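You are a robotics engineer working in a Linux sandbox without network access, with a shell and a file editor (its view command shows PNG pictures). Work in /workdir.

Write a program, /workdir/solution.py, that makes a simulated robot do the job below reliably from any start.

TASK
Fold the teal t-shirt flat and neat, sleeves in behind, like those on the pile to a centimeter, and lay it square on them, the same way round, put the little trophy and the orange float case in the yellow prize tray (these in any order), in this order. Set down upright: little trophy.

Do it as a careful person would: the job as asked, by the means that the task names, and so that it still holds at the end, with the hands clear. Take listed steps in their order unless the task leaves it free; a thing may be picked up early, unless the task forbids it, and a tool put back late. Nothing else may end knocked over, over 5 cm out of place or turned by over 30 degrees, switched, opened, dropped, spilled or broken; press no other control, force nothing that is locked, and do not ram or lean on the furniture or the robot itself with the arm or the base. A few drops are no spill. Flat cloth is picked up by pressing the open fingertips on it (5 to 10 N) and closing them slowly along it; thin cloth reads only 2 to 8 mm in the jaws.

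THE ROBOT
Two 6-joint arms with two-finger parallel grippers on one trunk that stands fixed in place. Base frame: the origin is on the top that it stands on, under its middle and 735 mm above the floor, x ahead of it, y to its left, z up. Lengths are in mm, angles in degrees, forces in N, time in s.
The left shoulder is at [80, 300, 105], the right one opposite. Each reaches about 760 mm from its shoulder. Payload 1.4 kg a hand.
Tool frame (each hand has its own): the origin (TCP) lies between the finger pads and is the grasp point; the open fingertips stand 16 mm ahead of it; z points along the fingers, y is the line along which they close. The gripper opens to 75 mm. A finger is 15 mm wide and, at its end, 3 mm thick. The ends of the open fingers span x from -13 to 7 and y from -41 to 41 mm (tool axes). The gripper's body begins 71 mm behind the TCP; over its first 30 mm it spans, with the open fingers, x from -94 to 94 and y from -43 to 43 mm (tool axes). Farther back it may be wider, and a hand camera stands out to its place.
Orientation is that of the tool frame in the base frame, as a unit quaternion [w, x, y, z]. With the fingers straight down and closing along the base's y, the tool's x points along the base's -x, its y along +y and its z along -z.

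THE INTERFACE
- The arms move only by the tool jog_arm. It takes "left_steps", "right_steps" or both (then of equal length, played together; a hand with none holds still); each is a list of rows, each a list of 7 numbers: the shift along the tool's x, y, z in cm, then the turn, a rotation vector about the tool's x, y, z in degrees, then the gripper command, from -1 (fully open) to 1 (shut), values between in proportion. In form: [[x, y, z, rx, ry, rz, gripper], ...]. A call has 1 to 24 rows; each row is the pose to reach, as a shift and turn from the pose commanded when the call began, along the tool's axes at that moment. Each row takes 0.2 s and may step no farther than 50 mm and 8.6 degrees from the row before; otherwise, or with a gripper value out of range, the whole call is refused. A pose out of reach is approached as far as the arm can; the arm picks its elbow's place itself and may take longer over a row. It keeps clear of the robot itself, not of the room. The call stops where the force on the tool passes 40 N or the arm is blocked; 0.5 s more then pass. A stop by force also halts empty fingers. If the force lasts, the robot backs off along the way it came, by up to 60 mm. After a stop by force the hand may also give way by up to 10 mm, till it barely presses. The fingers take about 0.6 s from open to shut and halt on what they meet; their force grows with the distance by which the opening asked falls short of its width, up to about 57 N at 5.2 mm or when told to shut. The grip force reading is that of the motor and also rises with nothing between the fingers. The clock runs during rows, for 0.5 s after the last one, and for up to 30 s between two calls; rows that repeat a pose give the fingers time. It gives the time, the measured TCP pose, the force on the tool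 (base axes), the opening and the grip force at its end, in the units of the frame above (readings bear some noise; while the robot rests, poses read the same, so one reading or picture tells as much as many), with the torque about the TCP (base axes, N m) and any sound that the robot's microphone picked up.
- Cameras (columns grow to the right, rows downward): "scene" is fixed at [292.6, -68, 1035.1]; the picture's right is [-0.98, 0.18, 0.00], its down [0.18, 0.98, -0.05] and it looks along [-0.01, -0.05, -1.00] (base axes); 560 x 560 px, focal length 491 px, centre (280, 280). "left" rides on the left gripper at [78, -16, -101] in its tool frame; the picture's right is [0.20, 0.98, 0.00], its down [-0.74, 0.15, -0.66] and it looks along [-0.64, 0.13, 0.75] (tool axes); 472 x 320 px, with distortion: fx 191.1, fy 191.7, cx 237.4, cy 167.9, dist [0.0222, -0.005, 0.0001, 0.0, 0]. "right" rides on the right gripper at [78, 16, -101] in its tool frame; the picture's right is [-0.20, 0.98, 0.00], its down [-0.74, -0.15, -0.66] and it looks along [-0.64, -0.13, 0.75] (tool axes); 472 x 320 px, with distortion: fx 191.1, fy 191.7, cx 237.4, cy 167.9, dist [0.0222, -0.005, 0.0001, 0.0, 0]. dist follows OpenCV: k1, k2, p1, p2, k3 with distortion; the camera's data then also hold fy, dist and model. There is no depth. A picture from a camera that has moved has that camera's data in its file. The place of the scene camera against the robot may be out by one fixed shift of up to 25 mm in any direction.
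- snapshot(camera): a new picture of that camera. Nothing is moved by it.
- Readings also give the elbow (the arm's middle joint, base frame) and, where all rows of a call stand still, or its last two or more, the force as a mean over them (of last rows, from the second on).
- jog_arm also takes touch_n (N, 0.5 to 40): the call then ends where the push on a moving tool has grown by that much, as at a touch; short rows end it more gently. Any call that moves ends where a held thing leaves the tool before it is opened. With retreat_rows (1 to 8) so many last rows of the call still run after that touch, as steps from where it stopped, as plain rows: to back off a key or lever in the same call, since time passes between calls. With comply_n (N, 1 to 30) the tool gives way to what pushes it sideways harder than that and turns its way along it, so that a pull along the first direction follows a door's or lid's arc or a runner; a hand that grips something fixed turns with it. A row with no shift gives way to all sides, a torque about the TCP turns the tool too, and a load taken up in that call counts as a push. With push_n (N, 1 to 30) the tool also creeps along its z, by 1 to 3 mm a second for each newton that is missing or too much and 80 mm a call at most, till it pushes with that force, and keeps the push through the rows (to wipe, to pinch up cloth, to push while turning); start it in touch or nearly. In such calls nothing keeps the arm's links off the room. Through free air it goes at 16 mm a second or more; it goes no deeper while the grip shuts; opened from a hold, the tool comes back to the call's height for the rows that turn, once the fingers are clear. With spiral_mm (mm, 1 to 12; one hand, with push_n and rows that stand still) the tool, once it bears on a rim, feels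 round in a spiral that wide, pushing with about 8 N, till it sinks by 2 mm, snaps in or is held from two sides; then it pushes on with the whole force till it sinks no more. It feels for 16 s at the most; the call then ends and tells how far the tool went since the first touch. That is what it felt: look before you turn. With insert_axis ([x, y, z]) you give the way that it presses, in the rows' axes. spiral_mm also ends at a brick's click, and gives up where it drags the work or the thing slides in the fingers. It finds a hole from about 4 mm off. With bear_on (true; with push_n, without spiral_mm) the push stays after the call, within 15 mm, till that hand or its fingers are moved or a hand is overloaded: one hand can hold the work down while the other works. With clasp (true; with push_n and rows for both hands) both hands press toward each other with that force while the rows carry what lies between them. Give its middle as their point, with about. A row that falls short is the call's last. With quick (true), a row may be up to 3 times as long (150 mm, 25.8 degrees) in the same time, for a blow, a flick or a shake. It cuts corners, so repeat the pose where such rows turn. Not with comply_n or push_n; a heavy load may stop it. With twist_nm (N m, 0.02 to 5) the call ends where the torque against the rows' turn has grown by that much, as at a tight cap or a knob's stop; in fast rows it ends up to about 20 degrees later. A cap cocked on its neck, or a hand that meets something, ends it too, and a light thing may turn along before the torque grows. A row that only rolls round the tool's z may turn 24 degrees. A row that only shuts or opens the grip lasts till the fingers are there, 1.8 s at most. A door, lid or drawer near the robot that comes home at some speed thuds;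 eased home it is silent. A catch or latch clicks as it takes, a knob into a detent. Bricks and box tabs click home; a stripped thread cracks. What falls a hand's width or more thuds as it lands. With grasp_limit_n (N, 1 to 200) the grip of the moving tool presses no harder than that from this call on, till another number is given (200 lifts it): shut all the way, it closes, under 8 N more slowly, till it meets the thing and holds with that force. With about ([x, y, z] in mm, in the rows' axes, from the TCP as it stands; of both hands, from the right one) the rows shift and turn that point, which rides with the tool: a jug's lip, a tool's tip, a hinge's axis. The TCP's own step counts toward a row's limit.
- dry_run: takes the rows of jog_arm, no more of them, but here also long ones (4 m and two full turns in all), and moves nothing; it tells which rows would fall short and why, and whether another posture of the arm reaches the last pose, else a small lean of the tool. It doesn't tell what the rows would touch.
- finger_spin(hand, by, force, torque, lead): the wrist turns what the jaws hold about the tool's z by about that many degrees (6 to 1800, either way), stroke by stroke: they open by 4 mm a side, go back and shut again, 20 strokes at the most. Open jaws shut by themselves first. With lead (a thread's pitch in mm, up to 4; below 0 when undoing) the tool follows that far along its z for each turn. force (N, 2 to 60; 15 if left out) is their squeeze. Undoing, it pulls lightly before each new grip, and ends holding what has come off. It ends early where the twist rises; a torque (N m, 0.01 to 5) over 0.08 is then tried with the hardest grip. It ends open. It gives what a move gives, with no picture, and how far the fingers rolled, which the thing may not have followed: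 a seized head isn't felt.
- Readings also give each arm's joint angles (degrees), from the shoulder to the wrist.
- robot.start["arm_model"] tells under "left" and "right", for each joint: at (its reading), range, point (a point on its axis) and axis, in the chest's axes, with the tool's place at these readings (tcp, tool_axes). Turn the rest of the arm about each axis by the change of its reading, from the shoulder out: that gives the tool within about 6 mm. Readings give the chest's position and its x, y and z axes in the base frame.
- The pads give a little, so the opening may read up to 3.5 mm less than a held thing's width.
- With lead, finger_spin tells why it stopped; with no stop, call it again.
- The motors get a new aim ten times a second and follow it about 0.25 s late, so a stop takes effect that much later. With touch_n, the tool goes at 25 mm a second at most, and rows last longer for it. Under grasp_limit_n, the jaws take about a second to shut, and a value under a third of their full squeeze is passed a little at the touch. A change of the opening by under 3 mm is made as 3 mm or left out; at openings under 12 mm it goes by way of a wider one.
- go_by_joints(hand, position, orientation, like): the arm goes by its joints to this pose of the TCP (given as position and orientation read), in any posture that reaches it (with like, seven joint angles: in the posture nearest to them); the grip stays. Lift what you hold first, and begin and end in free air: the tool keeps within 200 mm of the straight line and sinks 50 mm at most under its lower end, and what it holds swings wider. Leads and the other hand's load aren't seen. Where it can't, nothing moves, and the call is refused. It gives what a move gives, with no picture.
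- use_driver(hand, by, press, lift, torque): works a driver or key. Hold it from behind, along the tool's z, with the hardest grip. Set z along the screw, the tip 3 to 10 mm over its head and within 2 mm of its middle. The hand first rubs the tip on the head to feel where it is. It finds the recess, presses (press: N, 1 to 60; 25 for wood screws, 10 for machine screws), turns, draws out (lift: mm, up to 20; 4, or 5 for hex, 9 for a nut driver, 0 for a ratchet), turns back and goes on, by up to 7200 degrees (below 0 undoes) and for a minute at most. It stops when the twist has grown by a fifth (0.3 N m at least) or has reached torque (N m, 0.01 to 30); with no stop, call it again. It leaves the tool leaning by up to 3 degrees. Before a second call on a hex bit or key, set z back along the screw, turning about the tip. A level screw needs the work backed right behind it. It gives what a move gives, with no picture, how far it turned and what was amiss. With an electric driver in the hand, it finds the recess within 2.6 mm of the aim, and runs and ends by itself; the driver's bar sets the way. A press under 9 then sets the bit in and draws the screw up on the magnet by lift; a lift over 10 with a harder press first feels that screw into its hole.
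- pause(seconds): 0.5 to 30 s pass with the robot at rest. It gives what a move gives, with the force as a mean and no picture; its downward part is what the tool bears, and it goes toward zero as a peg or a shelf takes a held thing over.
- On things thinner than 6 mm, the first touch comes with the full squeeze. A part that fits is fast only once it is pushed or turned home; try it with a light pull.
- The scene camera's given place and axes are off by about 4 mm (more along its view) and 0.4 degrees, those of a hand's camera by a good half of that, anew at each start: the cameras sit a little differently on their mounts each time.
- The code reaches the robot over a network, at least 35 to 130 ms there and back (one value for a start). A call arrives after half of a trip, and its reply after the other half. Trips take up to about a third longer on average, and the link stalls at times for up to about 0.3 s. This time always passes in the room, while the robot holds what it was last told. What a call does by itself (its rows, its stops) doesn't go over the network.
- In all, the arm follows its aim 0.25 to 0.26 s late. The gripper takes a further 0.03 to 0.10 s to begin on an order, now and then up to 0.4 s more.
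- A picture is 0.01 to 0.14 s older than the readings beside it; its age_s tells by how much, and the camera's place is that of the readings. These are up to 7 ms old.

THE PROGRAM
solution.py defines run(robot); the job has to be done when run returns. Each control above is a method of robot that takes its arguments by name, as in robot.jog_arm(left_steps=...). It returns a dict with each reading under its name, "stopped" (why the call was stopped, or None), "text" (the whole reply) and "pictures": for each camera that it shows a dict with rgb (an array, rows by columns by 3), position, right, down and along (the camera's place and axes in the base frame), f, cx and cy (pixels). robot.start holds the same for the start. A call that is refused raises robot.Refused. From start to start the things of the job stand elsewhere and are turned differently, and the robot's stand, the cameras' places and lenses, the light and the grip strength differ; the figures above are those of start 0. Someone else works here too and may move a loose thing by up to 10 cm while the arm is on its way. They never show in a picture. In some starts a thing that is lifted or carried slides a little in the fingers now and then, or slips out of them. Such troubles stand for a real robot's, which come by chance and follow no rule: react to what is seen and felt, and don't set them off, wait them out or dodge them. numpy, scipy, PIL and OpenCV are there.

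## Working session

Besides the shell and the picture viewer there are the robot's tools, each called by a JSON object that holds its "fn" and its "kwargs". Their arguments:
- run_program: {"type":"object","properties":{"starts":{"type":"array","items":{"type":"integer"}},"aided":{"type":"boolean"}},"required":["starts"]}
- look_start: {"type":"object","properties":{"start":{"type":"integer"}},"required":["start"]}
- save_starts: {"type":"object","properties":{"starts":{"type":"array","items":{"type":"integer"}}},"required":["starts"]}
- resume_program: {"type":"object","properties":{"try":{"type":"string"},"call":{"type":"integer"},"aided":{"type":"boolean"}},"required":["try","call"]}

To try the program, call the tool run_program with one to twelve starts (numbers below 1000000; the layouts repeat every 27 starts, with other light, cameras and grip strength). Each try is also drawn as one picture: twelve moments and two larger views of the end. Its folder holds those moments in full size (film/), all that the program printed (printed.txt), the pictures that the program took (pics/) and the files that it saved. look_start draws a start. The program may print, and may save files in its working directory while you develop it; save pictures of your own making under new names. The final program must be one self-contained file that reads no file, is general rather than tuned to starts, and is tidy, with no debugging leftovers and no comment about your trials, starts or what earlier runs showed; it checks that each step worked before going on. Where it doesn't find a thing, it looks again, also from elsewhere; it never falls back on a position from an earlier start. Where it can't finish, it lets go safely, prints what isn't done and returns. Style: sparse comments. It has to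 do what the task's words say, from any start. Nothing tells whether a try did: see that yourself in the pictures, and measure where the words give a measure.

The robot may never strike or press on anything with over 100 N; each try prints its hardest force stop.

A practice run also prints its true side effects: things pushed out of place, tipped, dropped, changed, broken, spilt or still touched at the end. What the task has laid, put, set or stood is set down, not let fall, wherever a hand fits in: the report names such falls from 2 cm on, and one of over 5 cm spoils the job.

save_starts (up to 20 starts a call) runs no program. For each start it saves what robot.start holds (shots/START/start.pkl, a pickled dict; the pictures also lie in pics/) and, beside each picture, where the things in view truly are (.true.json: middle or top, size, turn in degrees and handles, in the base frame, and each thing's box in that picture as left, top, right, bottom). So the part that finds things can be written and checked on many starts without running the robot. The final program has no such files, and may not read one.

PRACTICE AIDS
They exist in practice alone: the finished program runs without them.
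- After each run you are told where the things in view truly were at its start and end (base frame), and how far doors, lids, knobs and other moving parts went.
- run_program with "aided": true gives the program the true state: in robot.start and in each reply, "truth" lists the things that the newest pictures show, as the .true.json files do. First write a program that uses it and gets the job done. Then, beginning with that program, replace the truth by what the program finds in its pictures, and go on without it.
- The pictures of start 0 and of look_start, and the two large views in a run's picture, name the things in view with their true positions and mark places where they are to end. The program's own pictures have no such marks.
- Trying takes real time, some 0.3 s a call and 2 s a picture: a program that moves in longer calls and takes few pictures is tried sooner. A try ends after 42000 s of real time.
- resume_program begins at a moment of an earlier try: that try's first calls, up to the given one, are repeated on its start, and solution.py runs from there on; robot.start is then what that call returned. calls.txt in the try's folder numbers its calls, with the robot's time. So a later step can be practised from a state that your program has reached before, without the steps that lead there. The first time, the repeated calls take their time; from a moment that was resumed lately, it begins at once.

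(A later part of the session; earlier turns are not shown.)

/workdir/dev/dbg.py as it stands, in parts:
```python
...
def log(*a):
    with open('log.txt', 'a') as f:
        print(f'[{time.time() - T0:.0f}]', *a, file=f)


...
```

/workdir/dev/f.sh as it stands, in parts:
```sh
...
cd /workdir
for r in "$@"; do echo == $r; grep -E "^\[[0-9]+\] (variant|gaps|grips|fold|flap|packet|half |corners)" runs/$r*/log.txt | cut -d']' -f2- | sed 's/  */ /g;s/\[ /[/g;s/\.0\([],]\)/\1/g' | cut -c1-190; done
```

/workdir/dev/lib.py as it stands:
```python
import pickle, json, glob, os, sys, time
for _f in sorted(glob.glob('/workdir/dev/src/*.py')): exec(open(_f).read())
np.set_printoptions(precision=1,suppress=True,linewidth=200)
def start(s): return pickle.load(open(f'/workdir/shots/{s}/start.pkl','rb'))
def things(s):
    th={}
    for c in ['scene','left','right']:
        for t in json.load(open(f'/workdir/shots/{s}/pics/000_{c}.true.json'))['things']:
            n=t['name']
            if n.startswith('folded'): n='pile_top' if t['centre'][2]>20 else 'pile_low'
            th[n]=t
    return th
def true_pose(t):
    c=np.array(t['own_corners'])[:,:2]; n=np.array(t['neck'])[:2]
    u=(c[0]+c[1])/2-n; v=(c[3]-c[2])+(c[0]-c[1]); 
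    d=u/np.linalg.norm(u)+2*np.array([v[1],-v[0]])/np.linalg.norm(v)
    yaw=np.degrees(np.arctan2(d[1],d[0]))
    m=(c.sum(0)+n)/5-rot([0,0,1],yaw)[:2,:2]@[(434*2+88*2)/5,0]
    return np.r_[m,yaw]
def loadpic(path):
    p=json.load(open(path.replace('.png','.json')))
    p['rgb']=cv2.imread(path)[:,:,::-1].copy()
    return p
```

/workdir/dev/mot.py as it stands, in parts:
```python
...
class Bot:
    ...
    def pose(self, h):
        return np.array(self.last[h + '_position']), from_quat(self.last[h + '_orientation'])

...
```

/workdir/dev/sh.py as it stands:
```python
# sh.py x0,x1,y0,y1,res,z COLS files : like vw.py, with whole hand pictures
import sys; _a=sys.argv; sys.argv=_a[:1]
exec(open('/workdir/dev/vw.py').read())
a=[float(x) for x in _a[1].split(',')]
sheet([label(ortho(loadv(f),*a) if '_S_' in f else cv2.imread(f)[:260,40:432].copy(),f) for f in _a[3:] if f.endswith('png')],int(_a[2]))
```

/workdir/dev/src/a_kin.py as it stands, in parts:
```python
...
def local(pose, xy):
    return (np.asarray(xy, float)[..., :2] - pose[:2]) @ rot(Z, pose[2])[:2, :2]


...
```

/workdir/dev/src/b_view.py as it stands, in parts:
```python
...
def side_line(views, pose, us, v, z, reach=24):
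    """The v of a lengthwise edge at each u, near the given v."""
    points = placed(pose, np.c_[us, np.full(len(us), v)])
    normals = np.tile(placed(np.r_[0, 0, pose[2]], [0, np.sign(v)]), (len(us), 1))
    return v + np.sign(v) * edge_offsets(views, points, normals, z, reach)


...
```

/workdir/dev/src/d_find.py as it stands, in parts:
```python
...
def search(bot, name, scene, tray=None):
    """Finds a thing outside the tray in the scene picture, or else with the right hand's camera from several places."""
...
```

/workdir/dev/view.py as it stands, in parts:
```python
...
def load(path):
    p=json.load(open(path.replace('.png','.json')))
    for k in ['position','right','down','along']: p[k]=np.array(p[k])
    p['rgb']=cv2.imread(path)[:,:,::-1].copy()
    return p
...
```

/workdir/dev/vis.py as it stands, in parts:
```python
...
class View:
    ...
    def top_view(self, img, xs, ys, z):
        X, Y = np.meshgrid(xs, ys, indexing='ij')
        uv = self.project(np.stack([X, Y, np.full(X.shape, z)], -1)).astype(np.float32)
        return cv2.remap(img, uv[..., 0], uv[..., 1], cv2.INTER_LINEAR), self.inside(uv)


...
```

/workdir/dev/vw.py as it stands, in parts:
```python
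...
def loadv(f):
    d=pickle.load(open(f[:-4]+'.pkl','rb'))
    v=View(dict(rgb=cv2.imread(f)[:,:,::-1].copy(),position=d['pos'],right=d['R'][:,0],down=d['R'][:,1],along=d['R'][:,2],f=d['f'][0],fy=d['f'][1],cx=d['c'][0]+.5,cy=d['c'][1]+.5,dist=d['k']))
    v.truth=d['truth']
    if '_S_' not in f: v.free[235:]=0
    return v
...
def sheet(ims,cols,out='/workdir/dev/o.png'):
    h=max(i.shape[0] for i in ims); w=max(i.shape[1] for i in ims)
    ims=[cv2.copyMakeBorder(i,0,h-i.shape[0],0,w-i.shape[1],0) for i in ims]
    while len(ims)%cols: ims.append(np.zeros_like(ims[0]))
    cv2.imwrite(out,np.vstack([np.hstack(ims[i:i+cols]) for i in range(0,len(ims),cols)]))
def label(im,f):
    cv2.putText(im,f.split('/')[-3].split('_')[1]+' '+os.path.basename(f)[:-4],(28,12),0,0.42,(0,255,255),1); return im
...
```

```bash
cd /workdir; python3 - <<'E'
import cv2,numpy as np,glob
ims=[]
for s,tags in ((3,['r_into']),(5,['r_tray','r_set','r_into']),(19,['r_tray','r_set','r_into']),(8,['r_tray','r_set','r_into']),(23,['r_into'])):
    for t in tags:
        fs=sorted(glob.glob(f'runs/043_start{s}/v/*_{t}.png'))
        for f in (fs[-2:] if s==23 else fs[-1:]):
            im=cv2.resize(cv2.imread(f)[20:260,96:376],None,fx=1.4,fy=1.4,interpolation=cv2.INTER_CUBIC)
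            cv2.putText(im,f'{s} '+f.split('/')[-1],(3,14),0,0.5,(0,255,255),1); ims.append(im)
cv2.imwrite('dev/o.png',np.vstack([np.hstack(ims[k:k+4]) for k in range(0,12,4)]))
E
grep -n -B14 -A3 "out of reach" runs/043_start17/log.txt | cut -c1-200 | head -40; grep -A12 "grip little" runs/043_start23/log.txt | cut -c1-220
```

```text
158-[2152] pic v/18_r_close_case
159-[2152] close orange float case [ 493.6 -217.5   75. ] 0.8 true [ 493. -213.   75.]
160-[2156]  t=143.3 r aim=[ 493.6 -217.5   64. ] d=[-0.7  1.3  2.4] dr=[-0.  -0.3 -0.2] F=[-3.3  0.8  0.9] gap=62.7 gf=0.0 
161-[2159]  t=144.2 r aim=[ 493.6 -217.5   36. ] d=[0.1 0.5 0.2] dr=[-0.2  0.1 -0.2] F=[13.   4.1  1.6] gap=62.7 gf=0.1 
162-[2161] pic v/19_r_close_case
163-[2161] close orange float case [ 493.3 -217.8   75. ] 0.79 true [ 493. -213.   75.]
164-[2164]  t=145.3 r aim=[ 493.3 -217.8   18. ] d=[-0.8 -0.3 -2.5] dr=[-0.2  0.3 -0.2] F=[4.5 2.2 2.1] gap=62.7 gf=0.1 
165-[2169]  t=146.4 r aim=[ 493.3 -217.8    2. ] d=[-1.7 -1.  -2.5] dr=[ 0.   0.6 -0.3] F=[-4.  -0.7 -0.4] gap=62.7 gf=0.1 
166-[2173]  t=147.3 r aim=[ 493.3 -217.8    0.5] d=[ 1.  -0.8  0.1] dr=[0.1 0.1 0.1] F=[5.5 2.7 1.5] gap=62.7 gf=0.0 
167-[2188]  t=150.7 r aim=[ 493.3 -217.8    0.5] d=[ 1.3 -1.7  0.1] dr=[-0.1 -0.   0.2] F=[8.7 2.9 0.4] gap=33.4 gf=16.4 
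168-[2197]  t=152.2 r aim=[ 493.3 -217.8    0.5] d=[ 0.6 -1.1 -0.3] dr=[0.1 0.2 0.2] F=[-2.3 -0.9  0. ] gap=33.4 gf=15.7 
169-[2197] grip orange float case [ 493.3 -217.8    0.2] gap 33.4 tilt 0.0
170-[2203]  t=153.5 r aim=[ 493.3 -217.8   40.2] d=[ 0.8 -1.3 -2.2] dr=[0.1 0.4 0.1] F=[-13.1  -2.7  -4.6] gap=33.4 gf=16.4 
171-[2220]  t=156.9 r aim=[ 201.4 -307.7   40.2] d=[ 1.  63.2 -0.5] dr=[ 0.1 -0.   0.1] F=[ 3.8 -0.1  0.5] gap=33.4 gf=15.8 
172:[2220] ["right hand out of reach, approached as far as the arm can: row 11 (row 11: the arm would meet the robot's body; short by 8.0 mm and 0.0 degrees)"]
173:[2220] trouble a move was cut short: out of reach
174-[2224]  t=157.8 r aim=[ 202.5 -244.5    5. ] d=[ 0.2  0.2 34.7] dr=[ 0.1 -0.1 -0.3] F=[5.2 1.5 0.7] gap=33.4 gf=16.1 stopped in row 1 (right hand): the force on the tool changed by as much as was 
175:[2224] ["right hand out of reach, approached as far as the arm can: row 1 (row 1: the arm would meet the robot's body; short by 35.0 mm and 0.0 degrees)", "stopped in row 1 (right hand): the force
176-[2230]  t=158.7 l aim=[185. 485. 205.] d=[ 1.5  1.6 -0.7] dr=[ 0.3 -0.4  0.3] F=[0.8 0.1 1. ] gap=30.4 gf=0.1 
177-[2237]  t=160.3 r aim=[ 202.3 -245.3   95. ] d=[ 0.1 -0.3 -3.1] dr=[-0.   0.4 -0. ] F=[-1.5 -0.6 -2.9] gap=58.5 gf=0.0 
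178-[2244]  t=162.2 r aim=[ 185. -485.  205.] d=[ 1.1 -0.  -2.3] dr=[0.2 0.2 0.8] F=[-0.3  0.2 -3.3] gap=58.5 gf=0.1 
[992] grip little trophy [ 424.3 -417.3   -1. ] gap 33.5 tilt 0.0
[1004]  t=99.7 r aim=[ 424.3 -417.3   39. ] d=[-0.2  1.1 -5.5] dr=[0.  0.3 0.3] F=[-8.9  1.8  0.1] gap=28.8 gf=16.2 stopped in row 3 (right hand): the held thing left the tool; the commanded pose is now the measured one
[1004] ['stopped in row 3 (right hand): the held thing left the tool; the commanded pose is now the measured one']
[1004] trouble a move was cut short: stopped in row 3 (right hand): the held thing left the tool; the commanded pose is now the measured one
[1007]  t=100.6 r aim=[ 424.1 -416.1    5. ] d=[ 0.2 -1.2 28.7] dr=[ 0.  -0.3 -0.4] F=[ 6.9 -2.8  0. ] gap=28.8 gf=15.9 stopped in row 1 (right hand): the force on the tool changed by as much as was asked; the commanded 
[1007] ["stopped in row 1 (right hand): the force on the tool changed by as much as was asked; the commanded pose now lies on the row's line, as far along as the tool got"]
[1010]  t=101.4 l aim=[185. 485. 205.] d=[ 0.8  0.1 -1.2] dr=[-0.2  0.2  0.3] F=[-0.5  0.  -1. ] gap=25.0 gf=0.1 
[1015]  t=103.1 r aim=[ 424.4 -417.9   95. ] d=[ 0.2  1.8 -2.1] dr=[-0.1  0.   0.1] F=[-7.2  3.2 -2.8] gap=53.8 gf=0.0 
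[1020]  t=104.5 r aim=[ 185. -485.  205.] d=[ 2.3 -0.8  2. ] dr=[ 0.2 -0.5  0. ] F=[ 3.  -1.4  6. ] gap=53.8 gf=0.1 
[1021] pic v/10_S_survey
[1021] search yellow prize tray [ 270.2 -368.3   97. ] 0.93 true [ 270. -369.   97.]
[1025]  t=106.1 r aim=[ 279.7 -371.4  100. ] d=[ 2.6 -0.4 -1. ] dr=[-0.2 -0.9 -0.6] F=[-0.4 -0.8 -0.2] gap=53.8 gf=0.0 
[1030]  t=107.3 r aim=[ 279.7 -371.4  100. ] d=[ 1.4 -0.2 -1.5] dr=[-0.1 -0.4 -0.3] F=[-1.4 -0.2 -0.8] gap=71.8 gf=0.2 
--
[1085] grip little trophy [ 424.  -419.     0.1] gap 33.5 tilt 0.0
[1089]  t=124.5 r aim=[ 424.  -419.    40.1] d=[-0.6 -1.6 -5.7] dr=[ 0.2  0.3 -0.1] F=[-1.8  1.7 -3.8] gap=33.5 gf=15.8 
[1097]  t=126.4 r aim=[ 292.  -365.7   40.1] d=[-0.8 -4.2 -1.2] dr=[ 0.1  0.3 -0.5] F=[ 0.  -0.6  0.3] gap=26.3 gf=15.3 stopped in row 5 (right hand): the held thing left the tool; the commanded pose is now the measured 
[1097] ['stopped in row 5 (right hand): the held thing left the tool; the commanded pose is now the measured one']
[1097] trouble a move was cut short: stopped in row 5 (right hand): the held thing left the tool; the commanded pose is now the measured one
[1102]  t=127.4 r aim=[ 291.2 -369.8    5. ] d=[-0.9 -0.9 34. ] dr=[ 0.  -0.  -0.2] F=[ 5.7 -0.5  0.4] gap=26.3 gf=15.5 stopped in row 1 (right hand): the force on the tool changed by as much as was asked; the commanded 
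[1102] ["stopped in row 1 (right hand): the force on the tool changed by as much as was asked; the commanded pose now lies on the row's line, as far along as the tool got"]
[1106]  t=128.2 l aim=[185. 485. 205.] d=[ 0.7  0.3 -1.1] dr=[-0.2  0.2  0.3] F=[ 0.9 -0.8  0.5] gap=25.0 gf=0.1 
[1112]  t=129.9 r aim=[ 289.8 -369.5   95. ] d=[-1.3 -0.  -2.5] dr=[ 0.1  0.1 -0.3] F=[ 0.2  0.4 -4.2] gap=51.3 gf=0.0 
[1116]  t=131.2 r aim=[ 185. -485.  205.] d=[ 2.5 -2.8  3.5] dr=[-0.5 -0.5  0.5] F=[ 3.4 -0.9  1.8] gap=51.3 gf=0.0 
[1117] pic v/14_S_survey
[1118] search yellow prize tray [ 270.2 -367.8   97. ] 0.85 true [ 270. -369.   97.]
[1121]  t=132.8 r aim=[ 279.7 -370.9  100. ] d=[ 2.5  0.3 -1.6] dr=[-0.3 -1.  -0.2] F=[-1.4 -0.2  1.7] gap=51.3 gf=0.0 
```

View /workdir/dev/o.png

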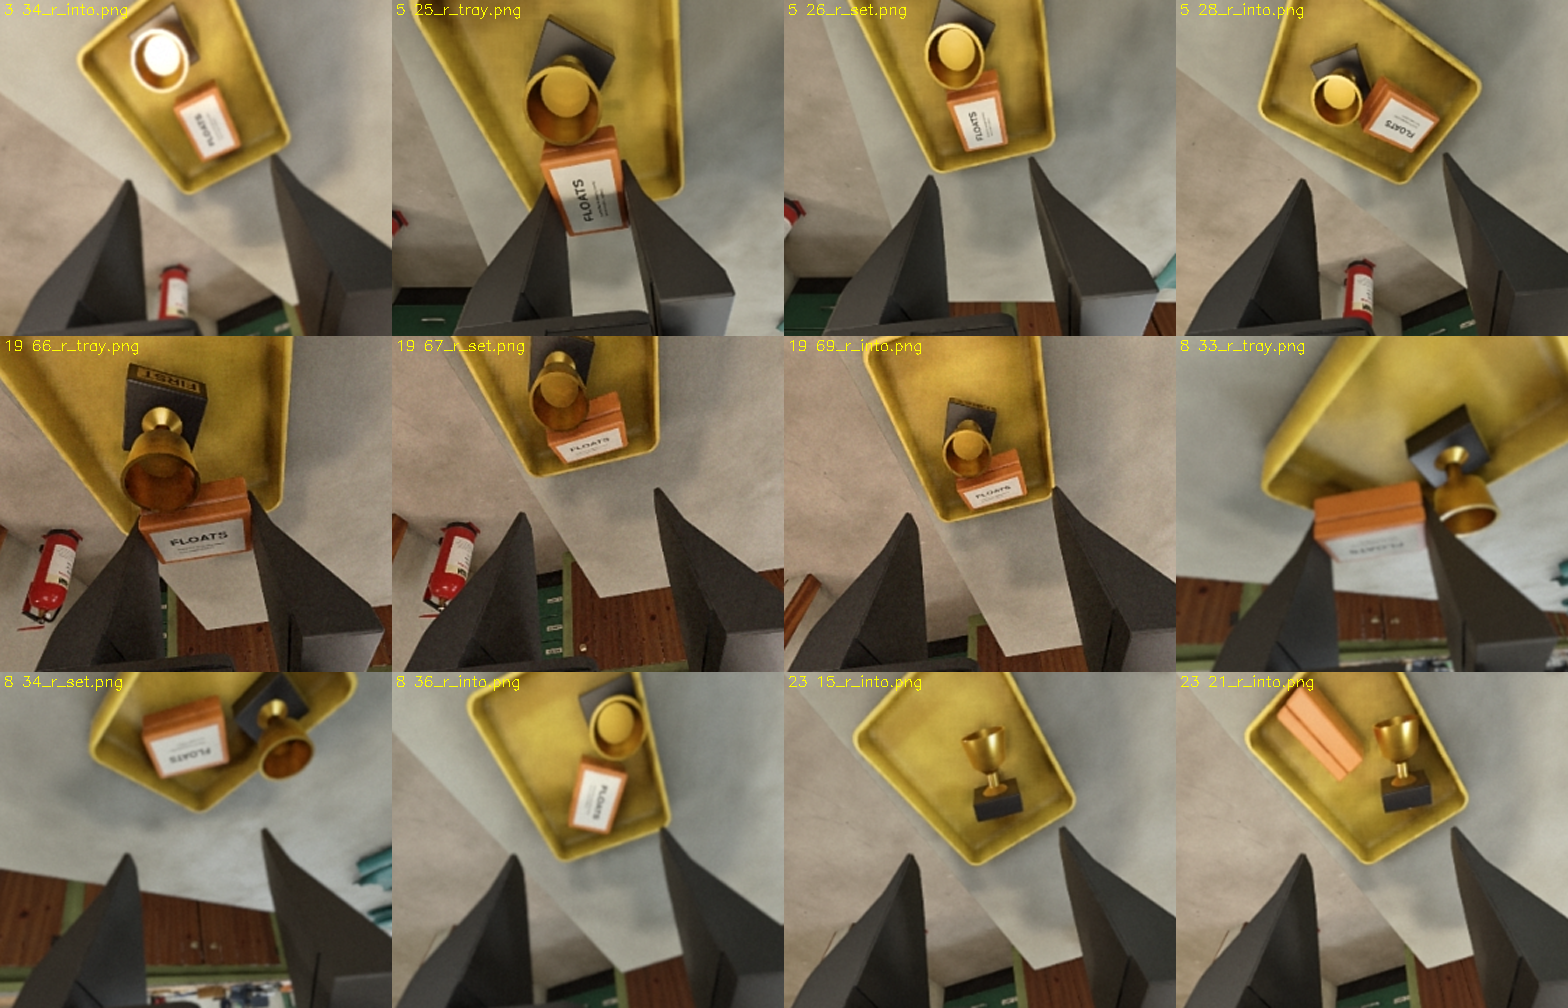

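```bash
cd /workdir; echo "runs with cloth or tray work:"; ls -d runs/0{07,08,09,10,22,23,24,25,43}_start* | sed 's#runs/##' | awk -F_ '{a[$1]=a[$1]" "substr($2,6)} END{for(k in a) print k,a[k]}' | sort; grep -l "held thing left" runs/*/log.txt runs/*/calls.txt runs/*/printed.txt 2>/dev/null; for f in $(grep -l "held thing left" runs/*/log.txt); do echo == $f; grep -B2 "t=.*held thing left" $f | cut -c1-170; done | head -70
```

```text
runs with cloth or tray work:
007  17 23 5
008  1 21 5
009  17 21 5
010  14 17 21 23 3 5
022  0 12 15 16 2 20 22 25 26 6 7 9
023  22
024  22
025  0 12 15 16 2 20 22 25 26 6 7 9
043  1 10 11 13 17 18 19 23 3 4 5 8
runs/022_start15/log.txt
runs/025_start2/log.txt
runs/043_start23/log.txt
runs/022_start15/printed.txt
runs/043_start23/printed.txt
== runs/022_start15/log.txt
[161]  t=64.2 r aim=[ 172.  -429.7   44.7] d=[ 50.3 -30.5   9.2] dr=[ -6.2 -11.4   0.6] F=[ 9.3 -5.3  6. ] gap=33.2 gf=15.5 
[163] pic v/10_r_close_tray
[167]  t=66.1 r aim=[ 172.  -429.7   20.7] d=[-36.5  21.   -1. ] dr=[-0.5 -1.1 -0.1] F=[ 0.2 -0.1  0.4] gap=12.6 gf=0.0 stopped in row 2 (right hand): the held thing left
== runs/025_start2/log.txt
[1121] grip little trophy [ 509.7 -273.8    0.7] gap 33.5 tilt 6.000000000000026
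[1125]  t=151.8 r aim=[ 509.7 -273.8   40.7] d=[ 1.  -1.1 -3.6] dr=[ 0.2 -0.1 -0.1] F=[ 6.3  0.6 -0.5] gap=34.0 gf=0.1 
[1127]  t=152.6 r aim=[ 326.7 -327.8   40.7] d=[183.1  54.2  -3.2] dr=[ 0.2 -0.1 50. ] F=[-14.7  -0.8  -0.2] gap=28.2 gf=17.1 stopped in row 1 (right hand): the held thin
== runs/043_start23/log.txt
[628]  t=72.4 l aim=[173.2 109.9  95. ] d=[ 2.3  3.4 -1.3] dr=[ 0.1 -0.5  0.3] F=[-1.   4.5 -3.6] gap=0.9 gf=53.5 
[633] track [ 82.2 -44.    3.5] 0.63
[727]  t=74.7 r aim=[501.2  68.2  48. ] d=[-3.1  4.8 -7.7] dr=[-0.8  0.7 -0.3] F=[-1.3 -1.9 -1. ] gap=2.1 gf=52.6 stopped in row 5 (left hand): the held thing left the to
[727]  t=74.7 l aim=[180.5  29.8  95. ] d=[ 1.7 12.7 -1. ] dr=[1.5 0.7 1.2] F=[-0.1 -0.4 -0.2] gap=0.0 gf=41.0 stopped in row 5 (left hand): the held thing left the tool;
--
[992]  t=96.8 r aim=[ 424.3 -417.3    1.3] d=[-0.   1.3 -2.3] dr=[ 0.2  0.2 -0.1] F=[-6.3  1.3 -0.8] gap=33.5 gf=15.9 
[992] grip little trophy [ 424.3 -417.3   -1. ] gap 33.5 tilt 0.0
[1004]  t=99.7 r aim=[ 424.3 -417.3   39. ] d=[-0.2  1.1 -5.5] dr=[0.  0.3 0.3] F=[-8.9  1.8  0.1] gap=28.8 gf=16.2 stopped in row 3 (right hand): the held thing left the
--
[1085] grip little trophy [ 424.  -419.     0.1] gap 33.5 tilt 0.0
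[1089]  t=124.5 r aim=[ 424.  -419.    40.1] d=[-0.6 -1.6 -5.7] dr=[ 0.2  0.3 -0.1] F=[-1.8  1.7 -3.8] gap=33.5 gf=15.8 
[1097]  t=126.4 r aim=[ 292.  -365.7   40.1] d=[-0.8 -4.2 -1.2] dr=[ 0.1  0.3 -0.5] F=[ 0.  -0.6  0.3] gap=26.3 gf=15.3 stopped in row 5 (right hand): the held thing left
```

```bash
cd /workdir; ls runs | awk -F_ '{a[$1]=a[$1]" "substr($2,6)} END{for(k in a) print k,a[k]}' | sort | awk 'NF>3'; cat runs/043_start23/printed.txt; tail -5 runs/043_start23/calls.txt | cut -c1-200; ls runs/043_start23/v/*.png | head -12
```

```text
005  21 22 3 9
006  14 16 21 22 24 3 7 9
007  17 23 5
008  1 21 5
009  17 21 5
010  14 17 21 23 3 5
022  0 12 15 16 2 20 22 25 26 6 7 9
025  0 12 15 16 2 20 22 25 26 6 7 9
043  1 10 11 13 17 18 19 23 3 4 5 8
Not done, the t-shirt: a move was cut short: stopped in row 5 (left hand): the held thing left the tool; the commanded pose is now the measured one
Not done, the prize tray: not seen standing in the tray: orange float case
164 174.3 s go_by_joints
165 174.4 s snapshot
166 176.0 s go_by_joints
167 176.8 s go_by_joints
168 177.7 s go_by_joints
runs/043_start23/v/01_l_first.png
runs/043_start23/v/02_l_first.png
runs/043_start23/v/03_l_packet.png
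runs/043_start23/v/04_l_packet.png
runs/043_start23/v/05_l_packet.png
runs/043_start23/v/06_S_survey.png
runs/043_start23/v/07_S_survey.png
runs/043_start23/v/08_r_close_trophy.png
runs/043_start23/v/09_r_close_trophy.png
runs/043_start23/v/10_S_survey.png
runs/043_start23/v/11_r_into.png
runs/043_start23/v/12_r_close_trophy.png
```

```bash
cd /workdir; python3 - <<'E'
import re,glob
for f in sorted(glob.glob('runs/0[0-9][0-9]_start*/log.txt')):
    last={}
    for l in open(f):
        m=re.match(r'\[\d+\]  t=([\d.]+) (\w) aim=\[([^\]]*)\].*gap=([\d.-]+) gf=([\d.-]+)(.*)',l)
        if not m: continue
        t,a,aim,gap,gf,rest=m.groups(); gap,gf=float(gap),float(gf); z=float(aim.split()[2])
        if a in last:
            g0,f0,z0,t0=last[a]
            if f0>10 and g0>0.5 and (z>z0-3) and z>25 and ((gf<0.5*f0 and gap<g0+6) or (gf>10 and gap<0.55*g0)):
                print(f.split('/')[1],t0,'->',t,a,'z',z0,z,'gap',g0,gap,'gf',f0,gf,rest[:30])
        last[a]=gap,gf,z,t
E
grep -E "FAILED|Trouble|track" runs/025_start2/log.txt | cut -c1-120 | head -20; cat runs/022_start2/printed.txt | cut -c1-200
```

```text
025_start2 150.6 -> 151.8 r z 0.8 40.7 gap 33.5 34.0 gf 16.5 0.1  
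043_start23 72.4 -> 74.7 l z 95.0 95.0 gap 0.9 0.0 gf 53.5 41.0  stopped in row 5 (left hand):
[258] track [ 76.  -51.4   1.2] 0.78
[423] track [ 79.7 -46.1   1.5] 0.6
[506] track [ 80.2 -39.5   0.7] 0.37
[554] track [ 81.  -37.5   0.5] 0.23
[590] track [ 80.8 -38.5   0.6] 0.16
[657] track [ 80.4 -46.6   1.6] 0.74
[772] track [81.  56.2 -1.2] 0.69
[891] track [79.1 44.   0.7] 0.59
[921] track [87.8 45.8  0.4] 0.47
[960] track [89.9 42.2 -0.3] 0.1
shirt a move was cut short: stopped in row 7 (left hand): the arm was blocked (arm near the other arm); the commanded pose is now the measured one
```

```bash
cd /workdir; for s in 1 4 10 13 18 19 8 11; do echo == $s; grep -E "^\[[0-9]+\] (gaps|grips|fold |held|corners)" runs/043_start$s/log.txt | cut -d']' -f2- | sed 's/  */ /g;s/\[ /[/g;s/\.[0-9]\b//g' | cut -c1-130; grep -E "^\[[0-9]+\] packet" runs/043_start$s/log.txt | head -1 | cut -c1-70; done; cat dev/f.sh; sed -n 1,60p dev/e22.py
```

```text
== 1
 gaps [1, 1]
 grips [101 239] [426 147] lines [102. 92.]
 held [-31 35] [-35 36]
 fold 1 [92 93 94 94 93 95 96 97 97 95 92. 88]
 gaps [1, 2]
 grips [100 239] [425 146] lines [104 87]
 held [-25 32. ] [-29 29. ]
 fold -1 [-85 -87 -89 -90 -92. -93 -95 -97 -98 -98 -96 -97]
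 gaps [3, 3]
 corners [13 93] [12 -86] grips [33. 73] [32 -65] middle -3.3864888835206823
[2750] packet [326.3 -47.7 181.7] [231.3 196.3] 2.8309233025853415
== 4
 gaps [0, 1]
 gaps [1]
 grips [101 239] [421 144. ] lines [102. 91.]
 held [-31 42] [-35 38. ]
 fold -1 [-96 -98 -99 -98 -98 -99 -100 -100 -101 -100 -97 -96]
 gaps [2, 2]
 grips [102 237] [424 148] lines [101 86. ]
 held [-31. 29] [-35 23]
 fold 1 [91 91 92 92 92 92 91 92 91 90 86 83]
 gaps [2, 2]
 corners [14. 91] [12 -97] grips [33 66] [31 -75] middle -5.79141305692508
[3137] packet [379.9 115.1 178. ] [225.8 197.4] 2.3759517081037074
== 10
 gaps [1, 1]
 grips [102 238] [426 147] lines [102. 92.]
 held [-30 36] [-34 36]
 fold 1 [92 92 93. 92 91 93 95 97 98 98 96 92]
 gaps [1, 1]
 grips [102 238] [427. 147] lines [105 86]
 held [-23 27] [-26 24]
 fold -1 [-94 -95 -96 -97 -97 -98 -98 -98 -98 -98 -96 -94]
 gaps [3, 3]
 corners [12 92] [13 -94] grips [32 71. ] [34 -71] middle 0.24412325505404509
[2584] packet [377.9 120.2 181.6] [228.4 208.7] 2.4168991630131527
== 13
 gaps [2, 1]
 grips [103. 237] [425 147] lines [102. 92.]
 held [-30 35] [-33 36]
 fold 1 [78 83 83 84. 83 86 87 88 88 89 89 87]
 gaps [2, 0]
 gaps [2]
 grips [102 233] [427 150] lines [111 92]
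 held [-9 48] [-10. 34]
 fold -1 [-101 -103. -102 -99 -96. -92 -84 -86 -88 -90 -91 -90]
 gaps [2, 2]
 corners [14 79] [26 -103] grips [34 54] [45 -81] middle -2.2880135055614605
[2963] packet [319.9 -35.4 181.7] [227.3 190.7] 2.64538133000753
== 18
 gaps [2, 1]
 grips [102. 238] [425 146] lines [102. 92.]
 held [-28 38] [-34 37]
 fold 1 [84 86 87 87 88 90 90 90 90 90. 88. 84]
 gaps [2, 2]
 grips [102. 239] [426 145] lines [109 91]
 held [-15. 37] [-20 37]
 fold -1 [-96 -97 -99 -99 -100 -101 -100 -100 -99 -97 -95 -93]
 gaps [2, 3]
 corners [12 85] [15. -96] grips [31 63] [36. -74] middle -3.394658272002226
[2789] packet [326.7  49.5 181.6] [229.6 195.1] 0.8644747393744988
== 19
 gaps [1, 1]
 grips [102 238. ] [434 146] lines [102. 91.]
 held [-31 40] [-34. 35]
 fold -1 [-90 -90 -91 -91 -92 -93 -94 -94 -95 -95 -94 -91]
 gaps [1, 0]
 gaps [1]
 grips [104 233. ] [435 147] lines [106 88]
 held [-18 28] [-20 30]
 fold 1 [92 94 95 96 96 99 101 102 102 102 101 101]
 gaps [2, 2]
 corners [17 92] [13 -86] grips [37 71] [32 -64] middle 3.442831726227147
[2878] packet [375.5 154.7 182.5] [226.9 198.3] 2.255285201435979
== 8
 gaps [0, 1]
 gaps [2]
 grips [102 237] [424 142] lines [102. 92.]
 held [-30 40] [-33 41]
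 fold 1 [87 89 88 88 88 88 89 91 93. 93 90 88]
 gaps [1, 1]
 grips [101 239] [433 149] lines [108 90. ]
 held [-17 30] [-23. 30]
 fold -1 [-99 -103 -106 -109 -111 -116 -116 -117 nan nan nan nan]
 gaps [2, 2]
 corners [17 86] [18 -101] grips [37 64] [38 -80] middle -12.900614345425723
== 11
 gaps [0, 1]
 gaps [1]
 grips [102 238] [431 143] lines [102. 92.]
 held [-30 43] [-34 40]
 fold 1 [94 95 94 93 92 93. 95 98 100 99 100. 103]
 gaps [1, 2]
 grips [102 236] [432 146] lines [104 85. ]
 held [-22 29] [-27 23]
 fold -1 [-90. -94 -98 -102 -106 -110 -112 -117 nan nan nan nan]
 gaps [2, 2]
 corners [18 95] [15 -92] grips [36 74] [35 -68. ] middle -8.511283193072341
# f.sh runs : flap trials
cd /workdir
for r in "$@"; do echo == $r; grep -E "^\[[0-9]+\] (variant|gaps|grips|fold|flap|packet|half |corners)" runs/$r*/log.txt | cut -d']' -f2- | sed 's/  */ /g;s/\[ /[/g;s/\.0\([],]\)/\1/g' | cut -c1-190; done


def run(robot):
    bot = resume(robot, 12, '025_start12')
    V = eval(open('/workdir/dev/variants.txt').read())[nth()]
    log('variant', V)
    whole = V.pop('whole', False)
    P['hem'] = {**P['hem'], **V.pop('hem', {})}
    P.update(V)
    shirt = Shirt(np.array([85.6, -65.4, -0.5]))
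    shirt.track(bot.scene())
    view = fold_side(bot, shirt, 1)
    if whole:
        goal = np.array([75., 55, 0])
        slide(bot, shirt.pose, goal, {bot.left: (70, 60), bot.right: (330, 60)}, 4)
        shirt.track(bot.scene(), goal)
        view = fold_side(bot, shirt, -1)
        pose = fold_in_half(bot, shirt, view)
        packet_on_table(bot, pose, True)
```

```bash
cd /workdir; cat dev/vw.py; python3 dev/sh.py 20,600,-260,260,1.6,5 5 $(for s in 1 4 18; do ls runs/043_start$s/v/*.png | grep -E "S_held|_held|cuff|S_flap|_flap" | tail -5; done)
```

```text
# vw.py x0,x1,y0,y1,res,z COLS files(v/*.png)  -> dev/o.png ; scene pictures are drawn from above
exec(open('/workdir/dev/lib.py').read())
def loadv(f):
    d=pickle.load(open(f[:-4]+'.pkl','rb'))
    v=View(dict(rgb=cv2.imread(f)[:,:,::-1].copy(),position=d['pos'],right=d['R'][:,0],down=d['R'][:,1],along=d['R'][:,2],f=d['f'][0],fy=d['f'][1],cx=d['c'][0]+.5,cy=d['c'][1]+.5,dist=d['k']))
    v.truth=d['truth']
    if '_S_' not in f: v.free[235:]=0
    return v
def ortho(v,x0,x1,y0,y1,res,z=2):
    im=v.top_view(v.rgb,np.arange(x1,x0,-res),np.arange(y1,y0,-res),z)[0][:,:,::-1].copy()
    for x in range(int(np.ceil(x0/50))*50,int(x1),50):
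        for y in range(int(np.ceil(y0/50))*50,int(y1),50):
            im[min(int((x1-x)/res),im.shape[0]-1),min(int((y1-y)/res),im.shape[1]-1)]=(0,0,255) if x%100==0 and y%100==0 else (255,255,255)
    for x in range(int(np.ceil(x0/100))*100,int(x1),100): cv2.putText(im,str(x),(0,int((x1-x)/res)+4),0,0.35,(0,0,255))
    for y in range(int(np.ceil(y0/100))*100,int(y1),100): cv2.putText(im,str(y),(int((y1-y)/res)-10,im.shape[0]-3),0,0.35,(0,0,255))
    return im
def sheet(ims,cols,out='/workdir/dev/o.png'):
    h=max(i.shape[0] for i in ims); w=max(i.shape[1] for i in ims)
    ims=[cv2.copyMakeBorder(i,0,h-i.shape[0],0,w-i.shape[1],0) for i in ims]
    while len(ims)%cols: ims.append(np.zeros_like(ims[0]))
    cv2.imwrite(out,np.vstack([np.hstack(ims[i:i+cols]) for i in range(0,len(ims),cols)]))
def label(im,f):
    cv2.putText(im,f.split('/')[-3].split('_')[1]+' '+os.path.basename(f)[:-4],(28,12),0,0.42,(0,255,255),1); return im
if __name__=='__main__' and len(sys.argv)>3:
    a=[float(x) for x in sys.argv[1].split(',')]; ims=[]
    for f in [f for f in sys.argv[3:] if f.endswith("png")]:
        if '_S_' in f: im=ortho(loadv(f),*a)
        else: im=cv2.imread(f)[0:230,105:385].copy()
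        ims.append(label(im,f))
    sheet(ims,int(sys.argv[2]))
```

View /workdir/dev/o.png

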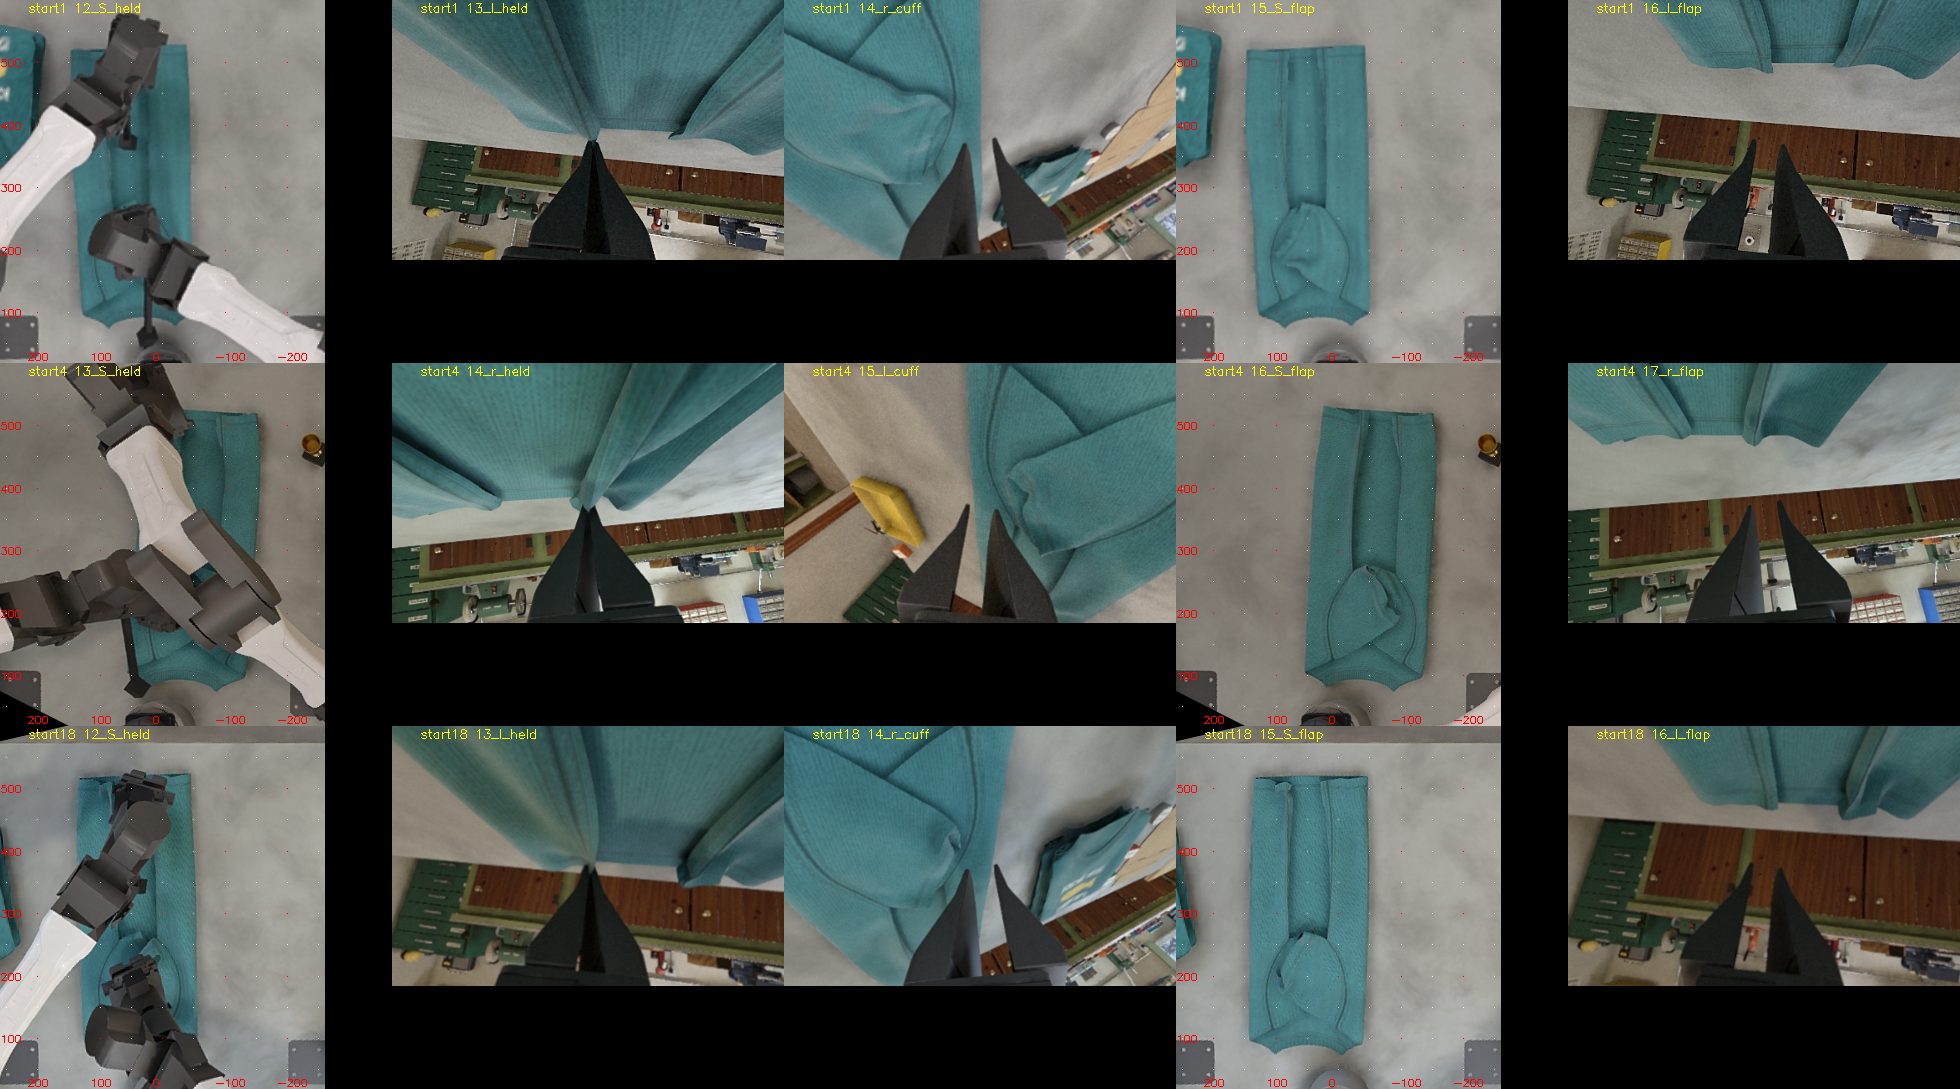

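```bash
cd /workdir; cat dev/lib.py; cat > /tmp/held.py <<'E'
import sys,glob,re; _a=sys.argv; sys.argv=_a[:1]
exec(open('/workdir/dev/vw.py').read())
def lv(f):
    v=loadv(f); v.free=pickle.load(open(f[:-4]+'.pkl','rb'))['free'].astype(np.float32); return v
for s in _a[2:]:
    d=f'/workdir/runs/{_a[1]}_start{s}/'; L=open(d+'log.txt').read().split('\n'); pose=None; print('==',s)
    for i,l in enumerate(L):
        m=re.match(r'\[\d+\] track \[(.*)\]',l)
        if m: pose=np.array(m.group(1).split(),float)
        m=re.match(r'\[\d+\] pic (v/\d+_S_held)',l)
        if m: held=lv(d+m.group(1)+'.png'); hp=pose; hh=lv(d+re.search(r'v/\S+',L[i+1]).group(0)+'.png')
        m=re.match(r'\[\d+\] pic (v/\d+_S_flap)',l)
        if m: flap=lv(d+m.group(1)+'.png')
        m=re.match(r'\[\d+\] fold (-?1)',l)
        if m:
            side=int(m.group(1)); us=np.arange(20.,426,36)
            f=lambda v,p,sd: ' '.join('%4.0f'%x if np.isfinite(x) else '   .' for x in np.abs(side_line([v],p,us,sd*96,(5,8),30)))
            print(side,'held ',f(held,pose,side),' dpose',local(pose,hp),round(hp[2]-pose[2],1)); print('   hand',f(hh,pose,side)); print('   flap',f(flap,pose,side))
E
python3 /tmp/held.py 043 1 4 10 13 18 19 8 11
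```

```text
import pickle, json, glob, os, sys, time
for _f in sorted(glob.glob('/workdir/dev/src/*.py')): exec(open(_f).read())
np.set_printoptions(precision=1,suppress=True,linewidth=200)
def start(s): return pickle.load(open(f'/workdir/shots/{s}/start.pkl','rb'))
def things(s):
    th={}
    for c in ['scene','left','right']:
        for t in json.load(open(f'/workdir/shots/{s}/pics/000_{c}.true.json'))['things']:
            n=t['name']
            if n.startswith('folded'): n='pile_top' if t['centre'][2]>20 else 'pile_low'
            th[n]=t
    return th
def true_pose(t):
    c=np.array(t['own_corners'])[:,:2]; n=np.array(t['neck'])[:2]
    u=(c[0]+c[1])/2-n; v=(c[3]-c[2])+(c[0]-c[1]); 
    d=u/np.linalg.norm(u)+2*np.array([v[1],-v[0]])/np.linalg.norm(v)
    yaw=np.degrees(np.arctan2(d[1],d[0]))
    m=(c.sum(0)+n)/5-rot([0,0,1],yaw)[:2,:2]@[(434*2+88*2)/5,0]
    return np.r_[m,yaw]
def loadpic(path):
    p=json.load(open(path.replace('.png','.json')))
    p['rgb']=cv2.imread(path)[:,:,::-1].copy()
    return p
== 1
1 held     .    .    .    .    .   95   95   95    .    .    .    .  dpose [0.8 3.5] -0.5
   hand    .    .    .    .    .    .    .    .    .    .   97   95
   flap   92   94   94   94   94   95   97   98   98   95   92   89
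-1 held     .    .    .    .   89   91   93   95   96   97    .    .  dpose [4.8 0.6] -0.3
   hand    .    .    .    .    .    .    .    .    .    .    .   85
   flap   86   88   89   91   92   94   95   97   98   99  100  100
== 4
-1 held     .    .   96   97   97   98   99   99  100  100  100   97  dpose [0.1 0.8] -0.1
   hand    .    .    .    .    .    .    .    .    .    .    .    .
   flap   97   99   99   99   98  100  100  101  101  101  100   97
1 held     .    .    .    .    .    .    .    .    .    .    .    .  dpose [1.3 1.7] -0.2
   hand    .    .    .    .    .    .    .    .    .    .   84   85
   flap   91   92   92   92   92   92   92   93   92   91   86   84
== 10
1 held     .    .   98   97   95   97   97   97   97    .    .   91  dpose [-1.5  0.6] 0.1
   hand    .    .    .    .    .    .    .    .    .    .   97   96
   flap   93   92   93   92   92   94   96   97   98   98   96   92
-1 held     .    .    .    .  101  102    .    .    .    .    .    .  dpose [  0.3 -11.3] 1.7
   hand    .    .    .    .    .    .    .    .    .    .   87   83
   flap   94   95   96   97   98   99   99   98   99   98   97   96
== 13
1 held     .    .    .    .   95   94   92   90   88    .    .    .  dpose [3.3 9.9] -1.5
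   hand    .    .    .    .    .    .    .    .    .    .   96   90
   flap   78   84   84   84   84   86   88   89   88   90   89   89
-1 held     .    .    .    .    .   90   83    .   85    .    .    .  dpose [ 2.2 -4.8] 1.9
   hand    .    .    .    .    .    .    .    .    .    .   90   90
   flap  101  103  102   99   96   93   84   86   88   91   91   91
== 18
1 held     .    .    .   98   97    .    .    .    .    .    .    .  dpose [-1.3  5.1] -0.4
   hand    .    .    .    .    .    .    .    .    .    .   87   83
   flap   85   86   87   87   88   90   90   90   90   90   88   84
-1 held     .    .    .  109  108  107  106  104    .    .    .   94  dpose [  0.4 -15.7] 2.3
   hand    .    .    .    .    .    .    .    .    .    .   93   89
   flap   97   98   99  100  100  102  101  101  100   98   96   95
== 19
-1 held     .    .    .    .   94   94   93   93    .    .    .    .  dpose [ 1.4 -0.3] 0.7
   hand    .    .    .    .    .    .    .    .    .    .    .   86
   flap   90   90   91   92   92   93   94   95   95   96   95   92
1 held     .    .    .    .   96   98   99  101  101  100   99   99  dpose [1.1 1.1] -0.4
   hand    .    .    .    .    .    .    .    .    .    .    .    .
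   flap   92   94   96   96   97   99  101  102  102  102  102  101
== 8
1 held     .    .    .    .    .   95    .    .    .    .    .    .  dpose [-0.1  1.7] -0.2
   hand    .    .    .    .    .    .    .    .    .   91   88   85
   flap   88   90   89   89   88   89   90   92   93   93   91   90
-1 held     .    .    .    .  110  115  116  117    .    .    .    .  dpose [-0.4 -1. ] 0.4
   hand    .    .    .    .    .    .    .    .    .    .    .    .
   flap   99  103  106  109  112  117  117  118    .    .    .    .
== 11
1 held     .    .    .   94   94   94   96   99  101  100   99  100  dpose [2.3 1.8] -0.7
   hand    .    .    .    .    .    .    .    .    .    .    .   99
   flap   95   95   95   94   93   93   95   99  100  100  100  103
-1 held     .    .    .    .  105  110  111  116    .    .    .    .  dpose [8.7 0.5] -0.2
   hand    .    .    .    .    .    .    .    .    .    .    .    .
   flap   90   95   98  103  106  110  113  118    .    .    .    .
```

```bash
cd /workdir; cat > /tmp/pk.py <<'E'
# strip (own frame) and packet (own frame) side by side
import sys,glob,re; _a=sys.argv; sys.argv=_a[:1]
exec(open('/workdir/dev/vw.py').read())
ims=[]
for s in _a[2:]:
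    d=f'/workdir/runs/{_a[1]}_start{s}/'; L=open(d+'log.txt').read().split('\n')
    pics=[];pose=None
    for l in L:
        m=re.match(r'\[\d+\] pic (v/\S+)',l)
        if m: pics.append(d+m.group(1)+'.png')
        m=re.match(r'\[\d+\] packet \[(.*?)\] \[(.*?)\]',l)
        if m: pose=np.array(m.group(1).split(),float); size=m.group(2); last=pics[-4:]
    if pose is None: continue
    for f in last:
        if 'packet' not in f: continue
        v=loadv(f); im=v.top_view(v.rgb,np.arange(-140,140,1.),np.arange(-130,130,1.),12,pose)[0][:,:,::-1].copy()
        cv2.rectangle(im,(130-94,140-114),(130+94,140+114),(0,0,255),1); cv2.putText(im,size,(60,275),0,.42,(0,255,255)); ims.append(label(im,f))
n=len(ims)//4
sheet([ims[i*4+k] for k in range(1,4) for i in range(n)],n)
E
python3 /tmp/pk.py 043 1 4 10 13 18 19; cp /tmp/pk.py dev/pk.py; cp /tmp/held.py dev/held.py
```

```text
(no output)
```

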